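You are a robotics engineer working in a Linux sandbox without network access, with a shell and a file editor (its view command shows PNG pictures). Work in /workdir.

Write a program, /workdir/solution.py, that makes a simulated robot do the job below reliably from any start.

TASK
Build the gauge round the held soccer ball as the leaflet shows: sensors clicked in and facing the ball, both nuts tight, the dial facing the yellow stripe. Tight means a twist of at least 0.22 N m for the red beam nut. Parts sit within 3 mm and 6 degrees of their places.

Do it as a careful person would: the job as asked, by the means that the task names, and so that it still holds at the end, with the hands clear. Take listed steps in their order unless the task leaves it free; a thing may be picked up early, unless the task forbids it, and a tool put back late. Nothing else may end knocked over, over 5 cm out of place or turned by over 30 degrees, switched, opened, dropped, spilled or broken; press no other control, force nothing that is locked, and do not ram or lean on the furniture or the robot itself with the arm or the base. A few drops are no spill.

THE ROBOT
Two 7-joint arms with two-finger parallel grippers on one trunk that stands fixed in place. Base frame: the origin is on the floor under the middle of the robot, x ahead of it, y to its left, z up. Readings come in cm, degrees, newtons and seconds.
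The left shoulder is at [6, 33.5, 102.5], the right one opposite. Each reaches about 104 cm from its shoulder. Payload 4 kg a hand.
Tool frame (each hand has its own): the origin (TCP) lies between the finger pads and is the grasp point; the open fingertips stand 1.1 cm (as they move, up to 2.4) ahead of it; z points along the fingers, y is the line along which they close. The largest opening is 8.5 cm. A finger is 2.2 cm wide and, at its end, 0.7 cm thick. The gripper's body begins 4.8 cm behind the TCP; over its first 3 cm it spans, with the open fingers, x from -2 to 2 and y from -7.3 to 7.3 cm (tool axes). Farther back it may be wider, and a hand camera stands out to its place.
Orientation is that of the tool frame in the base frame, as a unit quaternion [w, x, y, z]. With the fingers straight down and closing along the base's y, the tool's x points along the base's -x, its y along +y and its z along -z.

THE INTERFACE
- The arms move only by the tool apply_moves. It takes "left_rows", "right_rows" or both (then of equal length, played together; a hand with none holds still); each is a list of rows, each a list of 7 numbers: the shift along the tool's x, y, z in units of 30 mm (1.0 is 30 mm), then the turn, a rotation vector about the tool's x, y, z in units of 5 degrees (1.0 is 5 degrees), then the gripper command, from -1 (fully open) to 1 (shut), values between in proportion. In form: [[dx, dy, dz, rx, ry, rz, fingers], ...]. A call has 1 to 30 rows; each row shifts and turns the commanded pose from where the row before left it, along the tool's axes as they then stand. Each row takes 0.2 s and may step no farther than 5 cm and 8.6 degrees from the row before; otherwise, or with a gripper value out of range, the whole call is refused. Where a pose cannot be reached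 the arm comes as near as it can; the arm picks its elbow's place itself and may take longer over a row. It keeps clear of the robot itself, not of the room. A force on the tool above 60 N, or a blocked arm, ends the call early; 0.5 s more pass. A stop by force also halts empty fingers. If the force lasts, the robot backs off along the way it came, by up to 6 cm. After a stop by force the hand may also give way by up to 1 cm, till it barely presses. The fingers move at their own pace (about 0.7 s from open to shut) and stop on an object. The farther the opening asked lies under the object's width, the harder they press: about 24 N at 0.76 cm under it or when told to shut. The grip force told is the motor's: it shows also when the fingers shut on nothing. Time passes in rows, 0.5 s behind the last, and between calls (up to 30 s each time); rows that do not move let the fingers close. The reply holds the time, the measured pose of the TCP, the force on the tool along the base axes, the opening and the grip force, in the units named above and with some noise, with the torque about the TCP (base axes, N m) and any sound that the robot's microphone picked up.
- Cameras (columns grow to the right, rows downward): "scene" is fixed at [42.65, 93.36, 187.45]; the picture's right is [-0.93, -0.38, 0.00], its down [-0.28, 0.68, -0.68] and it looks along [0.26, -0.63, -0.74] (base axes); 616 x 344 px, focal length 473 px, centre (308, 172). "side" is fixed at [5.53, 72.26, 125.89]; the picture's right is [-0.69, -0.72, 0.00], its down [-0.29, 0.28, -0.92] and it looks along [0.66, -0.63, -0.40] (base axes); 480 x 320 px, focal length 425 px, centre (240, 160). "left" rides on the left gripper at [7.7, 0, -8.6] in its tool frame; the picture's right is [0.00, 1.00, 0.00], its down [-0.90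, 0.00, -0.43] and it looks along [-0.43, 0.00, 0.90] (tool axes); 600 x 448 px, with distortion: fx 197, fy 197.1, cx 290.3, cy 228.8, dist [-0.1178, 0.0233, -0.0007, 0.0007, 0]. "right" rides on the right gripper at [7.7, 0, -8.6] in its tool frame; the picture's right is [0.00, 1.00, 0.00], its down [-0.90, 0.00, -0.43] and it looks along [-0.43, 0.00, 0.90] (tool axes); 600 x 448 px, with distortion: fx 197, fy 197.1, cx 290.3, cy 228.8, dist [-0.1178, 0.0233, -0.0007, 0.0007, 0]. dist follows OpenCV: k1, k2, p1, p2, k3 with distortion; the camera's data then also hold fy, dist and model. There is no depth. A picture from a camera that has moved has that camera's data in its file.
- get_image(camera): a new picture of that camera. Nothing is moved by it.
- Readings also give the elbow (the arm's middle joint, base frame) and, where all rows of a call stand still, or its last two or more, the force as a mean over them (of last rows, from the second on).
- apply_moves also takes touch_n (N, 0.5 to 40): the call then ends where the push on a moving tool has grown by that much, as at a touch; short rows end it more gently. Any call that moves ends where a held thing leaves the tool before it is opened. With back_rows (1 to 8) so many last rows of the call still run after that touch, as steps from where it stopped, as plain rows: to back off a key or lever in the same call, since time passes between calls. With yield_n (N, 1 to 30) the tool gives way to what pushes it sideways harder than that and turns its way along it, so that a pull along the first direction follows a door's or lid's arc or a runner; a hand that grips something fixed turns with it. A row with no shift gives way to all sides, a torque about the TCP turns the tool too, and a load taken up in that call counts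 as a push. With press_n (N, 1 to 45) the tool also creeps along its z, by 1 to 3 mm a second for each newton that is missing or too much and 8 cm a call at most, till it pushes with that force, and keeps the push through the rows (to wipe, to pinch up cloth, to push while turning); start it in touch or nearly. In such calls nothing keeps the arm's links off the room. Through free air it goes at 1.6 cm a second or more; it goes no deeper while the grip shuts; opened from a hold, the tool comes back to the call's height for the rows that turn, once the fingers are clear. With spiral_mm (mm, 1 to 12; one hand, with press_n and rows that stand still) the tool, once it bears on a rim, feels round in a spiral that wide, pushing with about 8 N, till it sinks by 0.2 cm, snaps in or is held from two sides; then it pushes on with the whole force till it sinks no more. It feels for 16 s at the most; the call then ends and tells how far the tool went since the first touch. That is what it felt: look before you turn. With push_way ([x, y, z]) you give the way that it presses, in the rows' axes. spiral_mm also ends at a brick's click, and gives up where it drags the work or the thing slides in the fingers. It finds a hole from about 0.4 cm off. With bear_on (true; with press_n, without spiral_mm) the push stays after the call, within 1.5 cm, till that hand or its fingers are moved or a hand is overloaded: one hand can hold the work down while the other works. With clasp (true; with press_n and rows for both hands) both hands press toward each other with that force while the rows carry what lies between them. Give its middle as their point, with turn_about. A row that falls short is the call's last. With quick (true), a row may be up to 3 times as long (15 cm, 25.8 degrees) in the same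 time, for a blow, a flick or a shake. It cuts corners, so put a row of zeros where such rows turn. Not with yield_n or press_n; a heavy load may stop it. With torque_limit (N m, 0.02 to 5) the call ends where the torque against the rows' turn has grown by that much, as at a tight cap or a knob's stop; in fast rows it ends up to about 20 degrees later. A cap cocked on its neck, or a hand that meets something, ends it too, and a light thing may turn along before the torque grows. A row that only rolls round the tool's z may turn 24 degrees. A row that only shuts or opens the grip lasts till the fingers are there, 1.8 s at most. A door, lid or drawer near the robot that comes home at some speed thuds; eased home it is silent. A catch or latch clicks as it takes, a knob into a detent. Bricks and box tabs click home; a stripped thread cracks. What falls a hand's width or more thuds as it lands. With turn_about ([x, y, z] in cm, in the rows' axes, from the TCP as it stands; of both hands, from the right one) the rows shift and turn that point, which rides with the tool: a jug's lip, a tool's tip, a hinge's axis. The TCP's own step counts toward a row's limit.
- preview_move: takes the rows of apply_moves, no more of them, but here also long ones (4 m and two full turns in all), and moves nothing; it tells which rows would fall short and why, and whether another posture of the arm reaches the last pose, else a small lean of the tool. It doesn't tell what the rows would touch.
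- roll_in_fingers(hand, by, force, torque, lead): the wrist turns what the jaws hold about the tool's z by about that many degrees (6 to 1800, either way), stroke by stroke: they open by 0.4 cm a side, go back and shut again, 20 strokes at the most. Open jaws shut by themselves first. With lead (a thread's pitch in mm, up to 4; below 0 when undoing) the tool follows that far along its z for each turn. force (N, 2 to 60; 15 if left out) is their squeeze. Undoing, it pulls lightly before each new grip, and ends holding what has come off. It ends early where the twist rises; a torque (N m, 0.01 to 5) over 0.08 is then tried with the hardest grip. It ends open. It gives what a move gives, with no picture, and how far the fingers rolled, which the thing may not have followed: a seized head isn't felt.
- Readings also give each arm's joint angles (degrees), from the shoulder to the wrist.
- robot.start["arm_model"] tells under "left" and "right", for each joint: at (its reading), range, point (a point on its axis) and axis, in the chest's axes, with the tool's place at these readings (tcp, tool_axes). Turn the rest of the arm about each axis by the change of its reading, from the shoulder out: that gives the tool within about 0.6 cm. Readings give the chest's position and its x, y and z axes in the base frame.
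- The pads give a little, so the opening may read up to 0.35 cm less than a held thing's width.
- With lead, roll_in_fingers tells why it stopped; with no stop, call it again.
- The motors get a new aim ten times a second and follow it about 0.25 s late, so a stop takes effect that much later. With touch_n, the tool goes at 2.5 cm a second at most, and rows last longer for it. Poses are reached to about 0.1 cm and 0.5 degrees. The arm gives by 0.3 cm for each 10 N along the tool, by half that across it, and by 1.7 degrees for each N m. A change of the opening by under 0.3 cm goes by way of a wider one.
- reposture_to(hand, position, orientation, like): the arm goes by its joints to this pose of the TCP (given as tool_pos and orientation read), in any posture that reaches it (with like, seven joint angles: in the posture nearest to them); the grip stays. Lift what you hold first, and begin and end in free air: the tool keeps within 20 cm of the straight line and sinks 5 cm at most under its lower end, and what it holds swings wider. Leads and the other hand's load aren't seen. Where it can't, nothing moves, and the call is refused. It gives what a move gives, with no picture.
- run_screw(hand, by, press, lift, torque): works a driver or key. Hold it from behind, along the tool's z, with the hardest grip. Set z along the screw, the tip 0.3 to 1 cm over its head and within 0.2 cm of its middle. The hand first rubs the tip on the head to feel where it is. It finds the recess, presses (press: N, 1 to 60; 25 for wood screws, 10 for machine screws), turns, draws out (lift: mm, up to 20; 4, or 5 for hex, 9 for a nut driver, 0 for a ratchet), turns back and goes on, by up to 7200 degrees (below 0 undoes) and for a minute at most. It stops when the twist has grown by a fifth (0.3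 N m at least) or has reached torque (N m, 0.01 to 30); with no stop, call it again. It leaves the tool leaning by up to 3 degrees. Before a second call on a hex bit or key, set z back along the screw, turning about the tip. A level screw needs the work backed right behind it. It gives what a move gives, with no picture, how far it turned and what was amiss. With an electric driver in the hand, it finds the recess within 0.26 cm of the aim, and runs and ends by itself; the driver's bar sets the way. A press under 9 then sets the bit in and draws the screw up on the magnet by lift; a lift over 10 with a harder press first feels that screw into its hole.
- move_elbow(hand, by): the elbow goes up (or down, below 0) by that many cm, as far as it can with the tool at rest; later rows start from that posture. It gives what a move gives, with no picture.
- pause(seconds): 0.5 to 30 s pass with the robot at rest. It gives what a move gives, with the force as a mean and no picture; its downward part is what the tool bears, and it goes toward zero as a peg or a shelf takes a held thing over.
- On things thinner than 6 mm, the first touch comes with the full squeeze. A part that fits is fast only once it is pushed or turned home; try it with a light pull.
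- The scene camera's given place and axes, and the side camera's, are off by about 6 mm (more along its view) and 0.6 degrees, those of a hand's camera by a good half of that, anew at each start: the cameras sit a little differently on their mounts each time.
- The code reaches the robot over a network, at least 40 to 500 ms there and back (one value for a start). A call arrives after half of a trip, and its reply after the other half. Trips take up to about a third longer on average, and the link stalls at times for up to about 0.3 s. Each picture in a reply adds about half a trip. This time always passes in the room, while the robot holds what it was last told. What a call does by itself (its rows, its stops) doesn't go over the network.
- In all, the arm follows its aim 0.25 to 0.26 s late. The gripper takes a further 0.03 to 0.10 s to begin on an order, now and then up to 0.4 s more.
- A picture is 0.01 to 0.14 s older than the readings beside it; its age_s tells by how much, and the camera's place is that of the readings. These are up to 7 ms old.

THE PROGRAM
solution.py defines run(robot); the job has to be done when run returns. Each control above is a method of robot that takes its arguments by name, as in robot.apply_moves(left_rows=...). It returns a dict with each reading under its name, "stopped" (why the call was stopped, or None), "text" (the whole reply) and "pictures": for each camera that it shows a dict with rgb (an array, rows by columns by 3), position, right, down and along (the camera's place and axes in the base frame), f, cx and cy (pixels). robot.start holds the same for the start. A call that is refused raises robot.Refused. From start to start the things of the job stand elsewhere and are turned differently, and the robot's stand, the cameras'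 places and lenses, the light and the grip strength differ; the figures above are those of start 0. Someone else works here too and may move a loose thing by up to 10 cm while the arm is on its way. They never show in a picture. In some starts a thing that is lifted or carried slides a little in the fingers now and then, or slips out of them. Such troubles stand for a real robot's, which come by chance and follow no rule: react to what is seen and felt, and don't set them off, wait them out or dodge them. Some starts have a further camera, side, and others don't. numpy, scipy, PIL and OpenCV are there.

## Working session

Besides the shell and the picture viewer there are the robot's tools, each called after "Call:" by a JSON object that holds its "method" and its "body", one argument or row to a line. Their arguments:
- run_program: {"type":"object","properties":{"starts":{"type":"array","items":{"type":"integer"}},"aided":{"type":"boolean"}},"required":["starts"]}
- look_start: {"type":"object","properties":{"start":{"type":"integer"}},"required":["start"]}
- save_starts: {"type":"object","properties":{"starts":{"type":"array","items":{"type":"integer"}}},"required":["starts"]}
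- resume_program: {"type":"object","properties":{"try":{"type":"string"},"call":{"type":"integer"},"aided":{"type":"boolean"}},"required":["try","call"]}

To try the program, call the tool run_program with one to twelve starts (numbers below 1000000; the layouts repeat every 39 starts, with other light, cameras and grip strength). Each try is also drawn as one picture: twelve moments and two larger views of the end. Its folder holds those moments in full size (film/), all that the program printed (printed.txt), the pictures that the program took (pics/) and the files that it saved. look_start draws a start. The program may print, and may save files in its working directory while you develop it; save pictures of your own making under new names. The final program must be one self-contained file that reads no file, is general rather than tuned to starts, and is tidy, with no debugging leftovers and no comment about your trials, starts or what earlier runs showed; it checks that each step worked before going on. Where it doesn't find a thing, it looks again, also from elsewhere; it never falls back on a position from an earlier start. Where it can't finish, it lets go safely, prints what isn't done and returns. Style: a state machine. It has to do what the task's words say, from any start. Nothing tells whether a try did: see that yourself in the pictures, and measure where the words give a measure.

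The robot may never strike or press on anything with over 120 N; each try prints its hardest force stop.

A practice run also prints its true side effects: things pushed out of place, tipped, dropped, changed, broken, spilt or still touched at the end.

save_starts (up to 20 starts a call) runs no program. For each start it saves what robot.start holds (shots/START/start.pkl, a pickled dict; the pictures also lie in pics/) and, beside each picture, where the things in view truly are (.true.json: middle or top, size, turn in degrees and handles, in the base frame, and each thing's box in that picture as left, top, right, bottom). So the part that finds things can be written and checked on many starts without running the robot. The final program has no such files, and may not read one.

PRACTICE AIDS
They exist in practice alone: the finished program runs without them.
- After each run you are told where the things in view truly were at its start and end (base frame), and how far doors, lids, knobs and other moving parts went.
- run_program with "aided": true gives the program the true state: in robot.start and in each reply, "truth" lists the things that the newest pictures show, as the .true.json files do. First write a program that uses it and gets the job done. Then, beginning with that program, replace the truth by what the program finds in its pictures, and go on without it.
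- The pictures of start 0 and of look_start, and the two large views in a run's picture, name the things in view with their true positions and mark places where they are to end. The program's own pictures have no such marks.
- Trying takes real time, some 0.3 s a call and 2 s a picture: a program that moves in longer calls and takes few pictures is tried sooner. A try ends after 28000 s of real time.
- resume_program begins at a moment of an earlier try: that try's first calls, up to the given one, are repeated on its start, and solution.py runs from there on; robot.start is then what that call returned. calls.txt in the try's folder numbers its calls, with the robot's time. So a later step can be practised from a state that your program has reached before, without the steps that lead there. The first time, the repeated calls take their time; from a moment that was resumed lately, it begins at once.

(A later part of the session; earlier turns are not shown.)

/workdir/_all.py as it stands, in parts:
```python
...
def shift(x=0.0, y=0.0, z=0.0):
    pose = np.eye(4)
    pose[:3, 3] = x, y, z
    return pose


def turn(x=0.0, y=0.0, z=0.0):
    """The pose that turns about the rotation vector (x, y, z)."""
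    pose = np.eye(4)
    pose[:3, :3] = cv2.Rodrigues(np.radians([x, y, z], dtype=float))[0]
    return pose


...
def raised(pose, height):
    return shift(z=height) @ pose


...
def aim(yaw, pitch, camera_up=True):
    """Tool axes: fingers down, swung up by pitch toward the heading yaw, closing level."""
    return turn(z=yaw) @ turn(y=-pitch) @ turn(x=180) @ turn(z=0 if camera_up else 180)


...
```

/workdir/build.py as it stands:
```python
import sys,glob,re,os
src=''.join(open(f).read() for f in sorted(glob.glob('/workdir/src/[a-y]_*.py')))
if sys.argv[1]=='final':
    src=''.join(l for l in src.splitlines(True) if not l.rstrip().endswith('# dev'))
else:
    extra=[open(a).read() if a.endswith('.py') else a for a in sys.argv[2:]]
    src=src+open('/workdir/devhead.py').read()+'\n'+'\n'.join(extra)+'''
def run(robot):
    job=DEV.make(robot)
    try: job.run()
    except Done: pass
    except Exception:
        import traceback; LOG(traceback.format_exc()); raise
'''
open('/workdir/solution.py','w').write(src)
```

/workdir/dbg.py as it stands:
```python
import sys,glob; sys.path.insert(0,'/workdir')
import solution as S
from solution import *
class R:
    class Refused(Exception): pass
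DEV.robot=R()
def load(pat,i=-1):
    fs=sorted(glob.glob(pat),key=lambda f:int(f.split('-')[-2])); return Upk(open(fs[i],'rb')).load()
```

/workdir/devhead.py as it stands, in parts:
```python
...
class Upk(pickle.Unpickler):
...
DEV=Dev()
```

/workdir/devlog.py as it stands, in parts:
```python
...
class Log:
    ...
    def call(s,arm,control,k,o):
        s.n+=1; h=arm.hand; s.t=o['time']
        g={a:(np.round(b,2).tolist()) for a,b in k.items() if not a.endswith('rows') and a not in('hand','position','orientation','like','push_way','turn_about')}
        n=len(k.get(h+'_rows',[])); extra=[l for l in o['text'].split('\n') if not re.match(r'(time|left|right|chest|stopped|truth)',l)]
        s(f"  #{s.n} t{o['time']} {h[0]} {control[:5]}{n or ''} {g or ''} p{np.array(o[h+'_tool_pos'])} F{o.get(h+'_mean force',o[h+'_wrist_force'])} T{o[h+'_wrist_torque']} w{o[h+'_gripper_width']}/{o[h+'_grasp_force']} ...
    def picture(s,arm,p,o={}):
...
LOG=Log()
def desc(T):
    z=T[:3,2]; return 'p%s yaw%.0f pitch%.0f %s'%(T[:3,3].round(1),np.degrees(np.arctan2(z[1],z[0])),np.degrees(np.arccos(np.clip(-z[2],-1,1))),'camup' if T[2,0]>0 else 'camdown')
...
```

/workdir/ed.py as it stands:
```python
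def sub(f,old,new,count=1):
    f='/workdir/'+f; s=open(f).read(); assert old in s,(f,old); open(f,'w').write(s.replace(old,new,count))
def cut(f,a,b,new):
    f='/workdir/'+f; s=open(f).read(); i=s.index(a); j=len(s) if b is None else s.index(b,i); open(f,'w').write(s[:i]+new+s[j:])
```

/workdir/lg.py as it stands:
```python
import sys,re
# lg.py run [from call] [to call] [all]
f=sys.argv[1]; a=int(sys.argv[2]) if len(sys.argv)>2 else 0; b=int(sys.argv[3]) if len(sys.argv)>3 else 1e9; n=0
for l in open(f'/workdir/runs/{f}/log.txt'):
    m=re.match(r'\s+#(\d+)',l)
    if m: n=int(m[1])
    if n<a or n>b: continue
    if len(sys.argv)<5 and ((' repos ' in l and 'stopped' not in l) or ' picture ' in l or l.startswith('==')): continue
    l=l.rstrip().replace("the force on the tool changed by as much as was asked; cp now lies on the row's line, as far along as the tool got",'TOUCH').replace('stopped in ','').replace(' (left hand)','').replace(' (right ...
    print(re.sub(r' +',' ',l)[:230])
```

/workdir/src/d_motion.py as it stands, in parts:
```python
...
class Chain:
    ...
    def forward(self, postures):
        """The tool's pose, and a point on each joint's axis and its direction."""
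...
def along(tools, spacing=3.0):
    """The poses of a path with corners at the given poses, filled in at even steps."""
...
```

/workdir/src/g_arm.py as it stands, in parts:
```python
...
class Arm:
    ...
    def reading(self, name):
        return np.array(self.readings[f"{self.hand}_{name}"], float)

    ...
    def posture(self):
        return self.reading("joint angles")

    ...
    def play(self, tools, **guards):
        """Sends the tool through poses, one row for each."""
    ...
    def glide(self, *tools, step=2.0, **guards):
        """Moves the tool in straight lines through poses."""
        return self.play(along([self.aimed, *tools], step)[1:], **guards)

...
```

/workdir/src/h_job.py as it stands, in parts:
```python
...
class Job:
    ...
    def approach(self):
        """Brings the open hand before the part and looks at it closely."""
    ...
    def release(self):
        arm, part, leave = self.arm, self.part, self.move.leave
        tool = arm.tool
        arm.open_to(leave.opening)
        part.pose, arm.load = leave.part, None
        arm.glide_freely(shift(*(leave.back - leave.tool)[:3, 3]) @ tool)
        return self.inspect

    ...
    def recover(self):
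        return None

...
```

```bash
cd /workdir; python3 lg.py 012_start3 0 100 all; echo; python3 lg.py 012_start1 135 200 all
```

```text
== /survey n 0 cpu 1
 strain 0.00 1.30 False
 preview every row is in reach
 #2 t7.1 l apply30 p[ 54.99 25.07 104.99] F[-0.7 -0.5 0.0] T[0.01 -0.01 0.03] w8.52/0.0
 #3 picture left
 preview right hand would fall short: row 12 13 14 15 16 17 18 19 20 21 22 23 24 25 26 27 28 29 30 (row 12: joint 6 7 at its end (1 is at the shoulder); short by 0.7 cm and 4.0 degrees; another posture of the arm reaches the last 
 strain inf 1.30 False
 strain 0.00 1.30 False
 preview every row is in reach
 #6 t14.5 r apply30 p[ 54.97 -45. 104.94] F[-0.2 -0.2 0.1] T[0.01 0.0 -0.03] w8.51/0.0
 #7 picture right
 strain 0.00 1.30 False
 preview every row is in reach
 #9 t17.5 r apply9 p[ 47.76 -14.08 98.18] F[-0.1 -0.8 -0.3] T[0.02 0.0 0.04] w8.51/0.1
 #10 picture right
 strain 0.36 1.30 False
 preview every row is in reach
 #12 t21.2 r apply7 p[ 54.11 -22.03 88.09] F[0.3 -0.6 -1.2] T[-0.02 -0.04 0.0] w8.51/0.1
 #13 picture right
 strain 0.22 1.30 False
 preview every row is in reach
 #15 t25.8 r apply12 p[ 64.53 -28.25 89.53] F[0.2 0.6 0.4] T[0.04 0.0 0.03] w8.51/0.0 row 8: the arm was blocked (upper arm on something outside) the right upper arm leant on something up to 21 N|stops so far: 1
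SETBACK row 8: the arm was blocked (upper arm on something outside); the commanded pose is now the measured one
== /recover n 15 cpu 4

 #135 t329.3 r apply1 p[ 56.04 -18.12 76.55] F[0.16 -0.12 0.24] T[-0.04 -0.03 0.01] w4.4/31.5
== right carrier/bring n 135 cpu 53
 #136 t336.3 r apply30 p[ 71.81 -24.92 111.87] F[0.4 -0.3 0.6] T[-0.01 0.03 0.0] w4.4/31.5
 #137 t339.4 r apply11 p[ 71.74 -27.71 109.67] F[-0.1 -0.2 -1.0] T[-0.01 -0.02 0.02] w4.4/31.3
 #138 picture right
 match hold [ 0.04 -0.02 0.1 ][ 0. 0.2 -0. ] sup 0.85 n 124 sc 0.51 ERR [ 0.03 -0.17 -0.08] tilt 0/0 prior [ 0.06 -0.28 -0.07]
== right carrier/put n 138 cpu 53
 #139 t341.2 r apply1 p[ 71.79 -28.16 109.78] F[-1.0 -0.1 -0.6] T[-0.02 -0.01 -0.02] w4.4/31.4
 #140 t350.6 r apply22 {touch_n: 6} p[ 71.66 -28.14 88.75] F[3.6 0.2 4.2] T[0.14 -0.02 -0.04] w4.4/31.4
height 0.01
== right carrier/release n 140 cpu 53
 #141 t352.2 r apply1 p[ 71.66 -28.13 88.73] F[0.18 -0.21 0.04] T[-0.01 0.07 0.01] w6.22/0.2
 #142 t354.1 r apply5 p[ 71.47 -34.85 92.75] F[-0.4 0.2 -0.4] T[0.02 0.02 0.02] w6.22/0.0
== right carrier/inspect n 142 cpu 53
 #143 picture right
 match inspect [-0. -0.02 0. ][-0. -0.1 0. ] sup 0.91 n 86 sc 0.29 ERR [-0.06 -0.17 -0.01] tilt 0/0
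== right carrier/next_step n 143 cpu 54
== left carrier/plan n 143 cpu 54
plan False 1 right 8.80 0.00 p[ 64.2 -35.3 76.9] yaw-90 pitch10 camup 4.80 -> p[56.3 2. 76.9] yaw0 pitch10 camup 6.20
== left carrier/approach n 143 cpu 60
 #144 t362.0 r apply1 p[ 71.47 -34.84 92.74] F[-0.15 -0.02 0.08] T[0.0 0.0 -0.03] w4.82/0.1
 preview every row is in reach
 strain inf 0.60 True
 strain inf inf False
 preview every row is in reach
 #147 t366.1 r apply10 p[ 63.39 -33.88 97.7 ] F[0.3 -0.3 -1.1] T[-0.03 -0.02 -0.01] w4.82/0.0 row 4: the arm was blocked (upper arm on something outside) the right upper arm leant on something up to 31 N|stops so far: 1
SETBACK row 4: the arm was blocked (upper arm on something outside); the commanded pose is now the measured one
== left carrier/recover n 147 cpu 61
```

```bash
cd /workdir; grep -h "match\|height\|calib\|posture off\|refused\|^plan" runs/012_start0/log.txt | cut -c1-200
```

```text
  posture off [-43. -23. -15. 122. -40.  54.  59.] [-26. -22.  -6. 122. -32.  49.  50.]
calib [-0.19  0.19  0.01  0.    0.   -0.24 -0.    0.21 -0.13 -0.    0.12 -0.12 -0.34 -0.05  0.21 -0.27  0.27  0.01] [0.01 0.01 0.02 0.02 0.02 0.03 0.01 0.01 0.02 0.03 0.03 0.03 0.01 0.01 0.02 0.03 0.0
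plan True 0 left 4.40 0.10 p[71.7 16.9 76.9] yaw-19 pitch0 camup 4.80 -> p[ 70.4 -27.3  89.2] yaw-0 pitch90 camup 4.80
  match approach [-0.21 -0.02 -0.  ][-0.   0.   0.1] sup 0.62 n 108 sc 0.74 ERR [-0.21 -0.01 -0.  ] tilt 90/90
  match approach+ [-0.19 -0.01 -0.01][-0.   0.   0.1] sup 0.61 n 106 sc 0.75 ERR [-0.19 -0.01 -0.01] tilt 90/90
  match between [-0.   -0.01 -0.  ][0.  0.  0.2] sup 0.51 n 42 sc 0.60 ERR [-0.2  -0.02 -0.01] tilt 90/90
  match between+ [-0.02  0.03 -0.01][-0.  -0.  -0.1] sup 0.58 n 149 sc 0.78 ERR [-0.21  0.02 -0.02] tilt 90/90
  match hold [0.   0.01 0.22][-0.   0.6 -0. ] sup 0.97 n 70 sc 0.30 ERR [ 0.31  0.08 -0.15] tilt 0/1 prior [ 0.1   0.09 -0.17]
height -0.16
  match inspect [ 0.07  0.05 -0.21][-0.1 -0.   0.6] sup 0.91 n 136 sc 0.34 ERR [ 0.1   0.06 -0.19] tilt 0/0
plan True 0 left 3.64 0.29 p[65.7 26.8 76.9] yaw-26 pitch0 camup 4.80 -> p[70.5  7.7 87.2] yaw-0 pitch90 camup 4.80
  posture off [ 47. -15.  33. 107.  14.  67. -17.] [ 32. -13.  22. 106.   9.  66. -12.]
  posture off [ 18.  51.  25.  68. -21.  66.   7.] [ 14.  50.  18.  67. -15.  65.   3.]
  match approach [-0.11  0.05 -0.  ][0.  0.  0.3] sup 0.69 n 111 sc 0.67 ERR [-0.11  0.05 -0.  ] tilt 90/90
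  match approach+ [-0.11  0.05 -0.01][0.  0.  0.3] sup 0.69 n 111 sc 0.67 ERR [-0.11  0.05 -0.01] tilt 90/90
  match between [-1.4   0.06  0.01][ 0.   0.  -0.2] sup 0.51 n 44 sc 0.69 ERR [-1.51  0.11  0.01] tilt 90/90
  match between+ [-1.4  -0.01  0.01][0.  0.  0.1] sup 0.47 n 122 sc 0.64 ERR [-1.51  0.05 -0.  ] tilt 90/90
  match hold [-0.    0.01  0.31][-0.   0.3  0.3] sup 0.97 n 70 sc 0.36 ERR [ 0.23  0.06 -1.51] tilt 0/1 prior [-0.06  0.08 -1.52]
height -1.56
  match inspect [ 0.06  0.06 -0.22][-0.2 -0.3  0.1] sup 0.95 n 122 sc 0.40 ERR [ 0.13  0.07 -0.2 ] tilt 0/0
plan True 0 right 3.36 0.29 p[ 80.9 -43.4  79.2] yaw-10 pitch60 camup 5.00 -> p[ 71.2 -27.3  85.4] yaw-0 pitch60 camup 5.80
  posture off [-27.  57. -31. 111. -18. -48.  34.] [-21.  54. -22. 112. -14. -47.  25.]
  match approach [0.05 0.06 0.  ][-0.  -0.  -0.3] sup 1.00 n 145 sc 0.81 ERR [0.05 0.06 0.  ] tilt 0/0
  match approach+ [0.05 0.06 0.01][-0.  -0.  -0.3] sup 1.00 n 145 sc 0.81 ERR [0.05 0.06 0.01] tilt 0/0
  match between [0.01 0.01 0.  ][-0.  0.  0.] sup 0.91 n 132 sc 0.45 ERR [0.07 0.06 0.01] tilt 0/0
  match between+ [ 0.01 -0.    0.01][-0.  0.  0.] sup 0.96 n 277 sc 0.68 ERR [0.06 0.06 0.02] tilt 0/0
  match hold [-0.14  0.   -0.02][-0.  -0.3 -0.1] sup 0.89 n 102 sc 0.60 ERR [0.04 0.02 0.07] tilt 0/0 prior [0.14 0.02 0.18]
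height 22.74
height 14.79
height -0.00
  match inspect [-0.05  0.01  0.  ][ 0.1 -0.1  1. ] sup 0.97 n 90 sc 0.60 ERR [-0.02  0.11  0.01] tilt 0/0
plan True 0 right 5.36 0.13 p[ 82.  -38.7  80.3] yaw61 pitch50 camup 5.80 -> p[69.8  7.7 86.5] yaw-0 pitch50 camup 5.80
  posture off [  26.  -33.    6.  143. -115.  -22.  109.] [  36.  -34.    9.  143. -110.  -29.  103.]
  match approach [0.06 0.03 0.  ][-0.   0.   0.1] sup 0.97 n 140 sc 0.64 ERR [0.06 0.03 0.  ] tilt 0/0
  match approach+ [0.06 0.03 0.  ][-0.   0.   0.1] sup 0.98 n 142 sc 0.64 ERR [0.06 0.03 0.  ] tilt 0/0
  match between [-0.03  0.01  0.  ][-0.   0.  -0.2] sup 0.97 n 128 sc 0.60 ERR [0.03 0.04 0.  ] tilt 0/0
  match between+ [-0.02  0.    0.01][-0.   0.   0.1] sup 0.96 n 267 sc 0.65 ERR [0.04 0.04 0.01] tilt 0/0
  match hold [-0.14 -0.01 -0.01][ 0.  -0.2 -0. ] sup 0.98 n 103 sc 0.66 ERR [0.07 0.11 0.05] tilt 0/0 prior [0.18 0.09 0.15]
height -0.04
  match inspect [-0.08  0.11 -0.03][ 0.2 -0.3  0.5] sup 0.92 n 83 sc 0.57 ERR [-0.01  0.11 -0.02] tilt 0/0
plan False 0 right 8.52 0.04 p[ 71.  -53.   77.2] yaw-115 pitch20 camup 6.20 -> p[ 56.4 -18.1  77.2] yaw-30 pitch20 camup 6.20
  match approach [0.04 0.03 0.  ][-0.   0.   0.3] sup 0.93 n 136 sc 0.66 ERR [0.05 0.03 0.  ] tilt 0/0
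  match approach+ [0.05 0.03 0.01][-0.   0.   0.3] sup 0.93 n 136 sc 0.66 ERR [0.05 0.03 0.01] tilt 0/0
  match between [-0.02 -0.03  0.  ][ 0. -0. -0.] sup 0.80 n 130 sc 0.62 ERR [0.03 0.   0.01] tilt 0/0
  match between+ [-0.01 -0.02  0.  ][ 0.  -0.  -0.1] sup 0.86 n 266 sc 0.67 ERR [0.04 0.01 0.01] tilt 0/0
  match hold [ 0.09 -0.01  0.  ][-0.  -0.7  0. ] sup 0.74 n 104 sc 0.59 ERR [0.08 0.03 0.14] tilt 0/1 prior [0.02 0.06 0.13]
height 0.17
  match inspect [0.05 0.11 0.  ][-0.  -0.  -0.6] sup 0.88 n 130 sc 0.69 ERR [0.08 0.11 0.  ] tilt 0/0
plan True 0 right 5.10 1.61 p[ 56.5 -18.   76.5] yaw-31 pitch60 camup 6.20 -> p[ 71.8 -27.7  88.7] yaw90 pitch60 camup 6.20
  match approach [ 0.01 -0.02  0.  ][-0.  -0.   0.5] sup 0.93 n 168 sc 0.73 ERR [0.1  0.1  0.01] tilt 0/0
  match approach+ [ 0.01 -0.01  0.01][-0.  -0.   0.4] sup 0.91 n 298 sc 0.75 ERR [0.09 0.1  0.01] tilt 0/0
  match between [-0.03  0.01 -0.  ][-0.  -0.  -0.1] sup 0.82 n 135 sc 0.64 ERR [0.07 0.11 0.01] tilt 0/0
  match between+ [-0.01  0.01 -0.  ][-0. -0. -0.] sup 0.89 n 436 sc 0.73 ERR [0.08 0.11 0.01] tilt 0/0
  match hold [-0.03 -0.01  0.03][-0.1  0.2  0.1] sup 0.84 n 111 sc 0.47 ERR [0.09 0.03 0.04] tilt 0/1 prior [0.09 0.02 0.07]
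height -0.01
  match inspect [ 0.01 -0.01  0.05][-0.1 -0.1 -0. ] sup 0.90 n 84 sc 0.29 ERR [ 0.04 -0.01  0.06] tilt 0/0
plan False 0 right 6.94 0.00 p[ 67.9 -39.1  77.4] yaw93 pitch10 camup 6.20 -> p[56.7  2.  77.4] yaw180 pitch10 camup 6.20
  match approach [0.05 0.05 0.  ][-0.  -0.  -0.3] sup 0.95 n 156 sc 0.72 ERR [0.04 0.05 0.  ] tilt 0/0
  match approach+ [0.05 0.05 0.01][-0.  -0.  -0.3] sup 0.95 n 156 sc 0.72 ERR [0.04 0.05 0.01] tilt 0/0
  match between [-0.03  0.01  0.  ][-0. -0.  0.] sup 0.87 n 148 sc 0.66 ERR [0.02 0.05 0.01] tilt 0/0
  match between+ [-0.02  0.    0.  ][-0. -0. -0.] sup 0.89 n 300 sc 0.72 ERR [0.03 0.05 0.01] tilt 0/0
  match hold [-0.08  0.01  0.06][ 0.1 -0.4 -0.3] sup 0.82 n 123 sc 0.57 ERR [ 0.11 -0.02 -0.01] tilt 0/0 prior [ 0.03 -0.04  0.05]
height -0.02
  match inspect [-0.08 -0.07  0.  ][-0.  -0.   0.5] sup 0.92 n 152 sc 0.73 ERR [0.   0.04 0.  ] tilt 0/0
plan True 0 left 3.48 0.28 p[55.9  1.9 76.8] yaw1 pitch60 camup 6.20 -> p[71.9  8.3 89. ] yaw-90 pitch60 camup 6.20
  match approach [-0.04  0.13 -0.  ][-0.  -0.  -0.2] sup 0.92 n 166 sc 0.73 ERR [-0.04  0.16 -0.  ] tilt 0/0
  match approach+ [-0.01  0.11 -0.  ][-0.  -0.  -0.3] sup 0.78 n 269 sc 0.73 ERR [-0.01  0.14 -0.  ] tilt 0/0
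  match between [ 0.    0.02 -0.  ][-0.  -0.   0.2] sup 0.89 n 161 sc 0.68 ERR [-0.01  0.17 -0.01] tilt 0/0
  match between+ [ 0.    0.02 -0.01][-0.  -0.   0.1] sup 0.78 n 411 sc 0.73 ERR [-0.01  0.16 -0.01] tilt 0/0
  match hold [-0.16  0.    0.05][ 0.1  0.5 -0. ] sup 0.88 n 128 sc 0.57 ERR [ 0.15  0.07 -0.01] tilt 0/1 prior [0.15 0.05 0.13]
height -0.13
  match inspect [ 0.03  0.03 -0.04][-0.7  0.  -0.2] sup 0.97 n 91 sc 0.35 ERR [ 0.1   0.04 -0.03] tilt 0/1
```

```bash
cd /workdir; cat > t16.py <<'E'
from dbg import *
for r in ('012_start3','012_start1'):
    job=load('runs/%s/*recover.pkl'%r); a=job.arms['right']
    print(a.posture,a.reading('elbow'),desc(a.tool),a.chain.shoulder, a.readings['chest position'],a.readings['chest axes'])
    print(a.chain.forward(a.posture[None])[1][0])
job=load('runs/012_start1/*approach.pkl'); a=job.arms['right']; print(a.posture,a.reading('elbow'),desc(a.tool))
for f in sorted(glob.glob('runs/012_start*/*release.pkl')):
    job=Upk(open(f,'rb')).load()
    if job.step.name=='right carrier' and job.final: a=job.arms['right']; print(f,a.posture,a.reading('elbow'),desc(a.tool),a.chain.forward(a.posture[None])[1][0][[3,5]])
E
python3 t16.py
```

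```text
[-50.6  64.8 -78.5  97.7  59.7  39.3  11.8] [ 29.01 -62.69 120.75] p[ 64.5 -28.2  89.5] yaw48 pitch37 camup [  5.99 -33.   102.48] [-0.0, -0.0, 102.48] [[1.0, 0.0, 0.0], [0.0, 1.0, 0.0], [0.0, 0.0, 1.0]]
[[  5.99 -33.    89.64]
 [  5.57 -33.34 102.48]
 [ 17.16 -48.46 111.43]
 [ 29.16 -62.89 120.95]
 [ 44.25 -49.17 116.61]
 [ 51.94 -42.32 114.1 ]
 [ 58.73 -34.76 100.8 ]]
[-48.4  74.2 -74.8  56.5   8.5  83.4  90.4] [ 31.88 -63.74 114.56] p[ 63.4 -33.9  97.7] yaw90 pitch60 camup [  5.98 -33.   102.48] [-0.01, 0.03, 102.48] [[1.0, -0.0001, -0.0001], [0.0001, 1.0, -0.0003], [0.0001, 0.0003, 1.0]]
[[  5.98 -33.    89.64]
 [  5.57 -33.36 102.48]
 [ 18.53 -48.92 108.21]
 [ 31.98 -63.83 114.52]
 [ 52.71 -61.67 113.86]
 [ 63.24 -60.68 113.25]
 [ 63.32 -46.2  104.84]]
[-33.5  82.8 -71.5  25.7  10.8  97.   95.8] [ 40.23 -56.72 108.55] p[ 71.5 -34.8  92.8] yaw90 pitch60 camup
runs/012_start0/st_135-364.6-49-release.pkl [-32.7  84.6 -72.6  37.9  12.9  84.   93.7] [ 40.5  -56.25 107.09] p[ 71.9 -27.7  88.6] yaw90 pitch60 camup [[ 40.62 -56.42 107.05]
 [ 71.86 -54.36 104.25]]
runs/012_start1/st_140-350.6-57-release.pkl [-33.7  84.2 -71.9  39.2  11.9  83.2  94.1] [ 40.14 -56.88 107.31] p[ 71.7 -28.1  88.8] yaw90 pitch60 camup [[ 40.2  -57.02 107.33]
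 [ 71.43 -54.9  104.27]]
```

View /workdir/runs/012_start1/film.png

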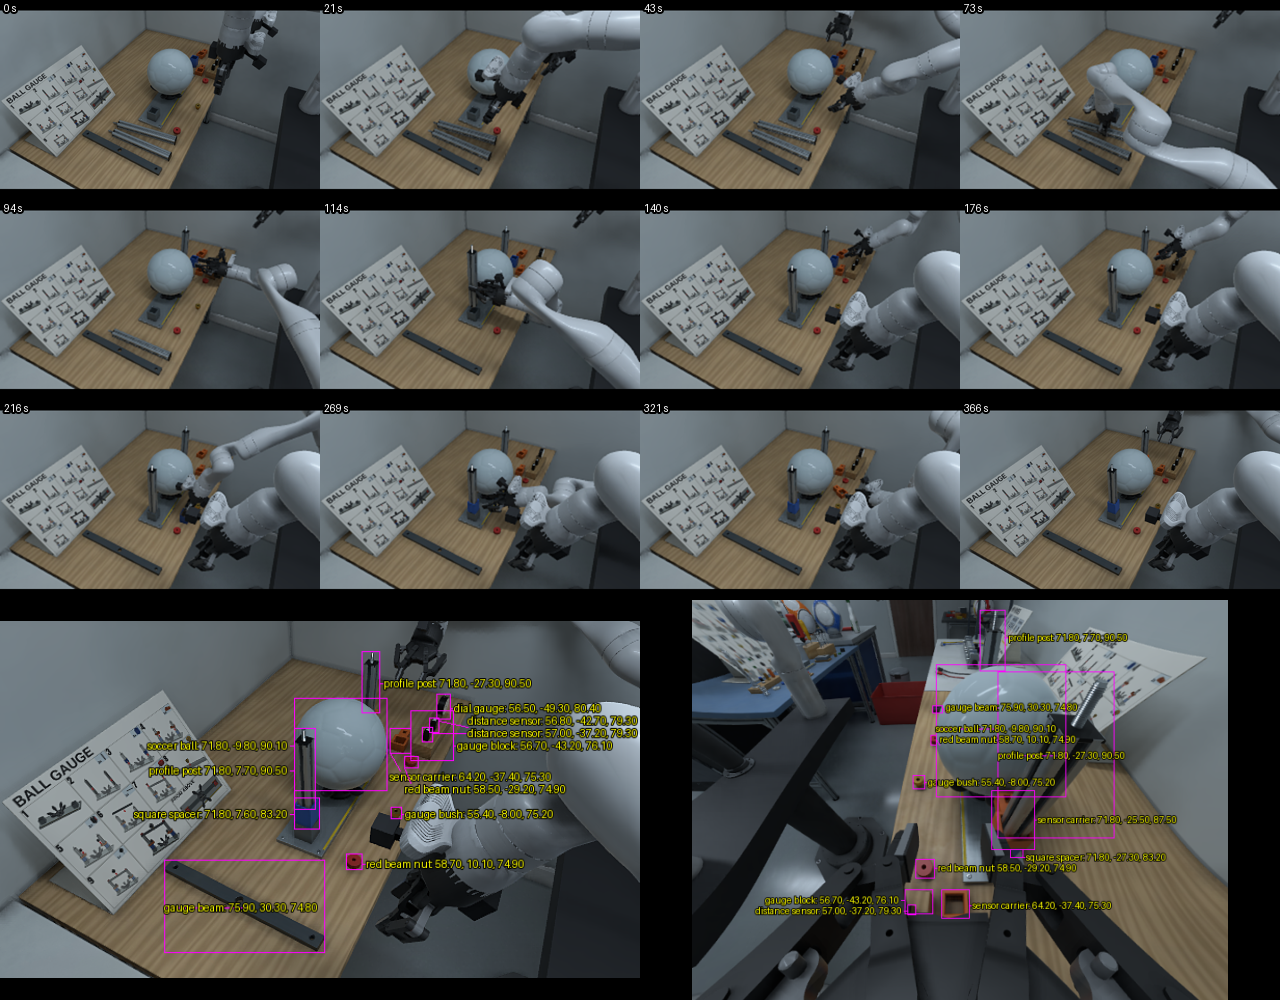

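```bash
cd /workdir; cat > x1.py <<'E'
def script(job):
    a=job.arms['right']; rec=[]
    W=[shift(45,-30,112)@turn(z=90)@aim(90,0),shift(48,-30,112)@aim(0,20),shift(48,-14,104)@aim(10,30),shift(48,-22,95)@aim(15,45),shift(50,-25,108)@aim(50,35),shift(52,-20,118)@aim(0,70),shift(45,-35,110)@aim(-40,20),shift(48,-30,112)@aim(0,20)]
    for mode in (1,30):
        for w in (W if mode==1 else W[2:]):
            rows=along([a.aimed,w],2.0)[1:]
            for i in range(0,len(rows),mode):
                q=a.posture; T=a.aimed; a.play(rows[i:i+mode]); rec.append((q,T,rows[i:i+mode],a.posture,a.tool))
        q=a.posture; a.play([a.aimed]*20); rec.append((q,a.aimed,[a.aimed]*20,a.posture,a.tool))
    for by in (-8,5,10):
        q=a.posture; e=a.reading('elbow'); a.call('move_elbow',hand='right',by=by); LOG(q,a.posture,e,a.reading('elbow'))
        q=a.posture; a.play([a.aimed]*10); LOG(a.posture)
        a.glide(raised(a.aimed,4),a.aimed); LOG(a.posture)
    pickle.dump((rec,a.chain.__dict__),open('rec.pkl','wb'))
DEV.script=script
E
python3 - <<'E'
from ed import *
sub('devlog.py','''w{o[h+'_gripper_width']}/{o[h+'_grasp_force']}",''','''w{o[h+'_gripper_width']}/{o[h+'_grasp_force']} J{np.round(o[h+'_joint angles']).astype(int).tolist()}",''')
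sub('lg.py',"    print(re.sub","    if 'J' not in sys.argv: l=re.sub(r' J\\[.*?\\]','',l)\n    print(re.sub")
sub('lg.py',"' picture ' in l or","' picture ' in l or 'preview' in l or 'strain' in l or")
E
python3 build.py dev x1.py
```

```text
(no output)
```

Call:
{"method": "run_program", "body": {
  "starts": [0],
  "aided": true
}}

```text
start 0: the program ran to its end; ended at 127 s after 94 calls; force stops 0; side effects: none; picture: runs/013_start0/film.png
truly, at the start (base frame, cm): profile post middle [73.0, 17.1, 75.5], turned -82.0 degrees; square spacer middle [83.0, -36.9, 77.0], turned -119.0 degrees; sensor carrier middle [68.0, -40.7, 75.3], turned -87.0 degrees; profile post middle [69.0, 26.9, 75.5], turned -89.0 degrees; square spacer middle [81.5, -43.5, 77.0], turned -100.0 degrees; sensor carrier middle [70.0, -55.1, 75.3], turned -115.0 degrees; gauge beam middle [72.7, 34.2, 74.8], turned 4.0 degrees; gauge bush middle [58.8, -3.8, 75.2], turned -112.0 degrees; dial gauge middle [57.2, -49.9, 80.4], turned -94.0 degrees; distance sensor middle [58.1, -37.8, 79.3], turned -94.0 degrees; red beam nut middle [54.3, 12.2, 74.9], turned -88.0 degrees; distance sensor middle [57.7, -43.3, 79.3], turned -94.0 degrees; red beam nut middle [55.6, -29.2, 74.9], turned -75.0 degrees; soccer ball middle [71.8, -9.8, 90.1], turned 150.0 degrees
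truly, at the end (base frame, cm): profile post middle [73.0, 17.1, 75.5], turned -82.0 degrees; square spacer middle [83.0, -36.9, 77.0], turned -119.0 degrees; sensor carrier middle [68.0, -40.7, 75.3], turned -87.0 degrees; profile post middle [69.0, 26.9, 75.5], turned -89.0 degrees; square spacer middle [81.5, -43.5, 77.0], turned -100.0 degrees; sensor carrier middle [70.0, -55.1, 75.3], turned -115.0 degrees; gauge beam middle [72.7, 34.2, 74.8], turned 4.0 degrees; gauge bush middle [58.8, -3.8, 75.2], turned -112.0 degrees; dial gauge middle [57.2, -49.9, 80.4], turned -94.0 degrees; distance sensor middle [58.1, -37.8, 79.3], turned -94.0 degrees; red beam nut middle [54.3, 12.2, 74.9], turned -88.0 degrees; distance sensor middle [57.7, -43.3, 79.3], turned -94.0 degrees; red beam nut middle [55.6, -29.2, 74.9], turned -75.0 degrees; soccer ball middle [71.8, -9.8, 90.1], turned 150.0 degrees
```

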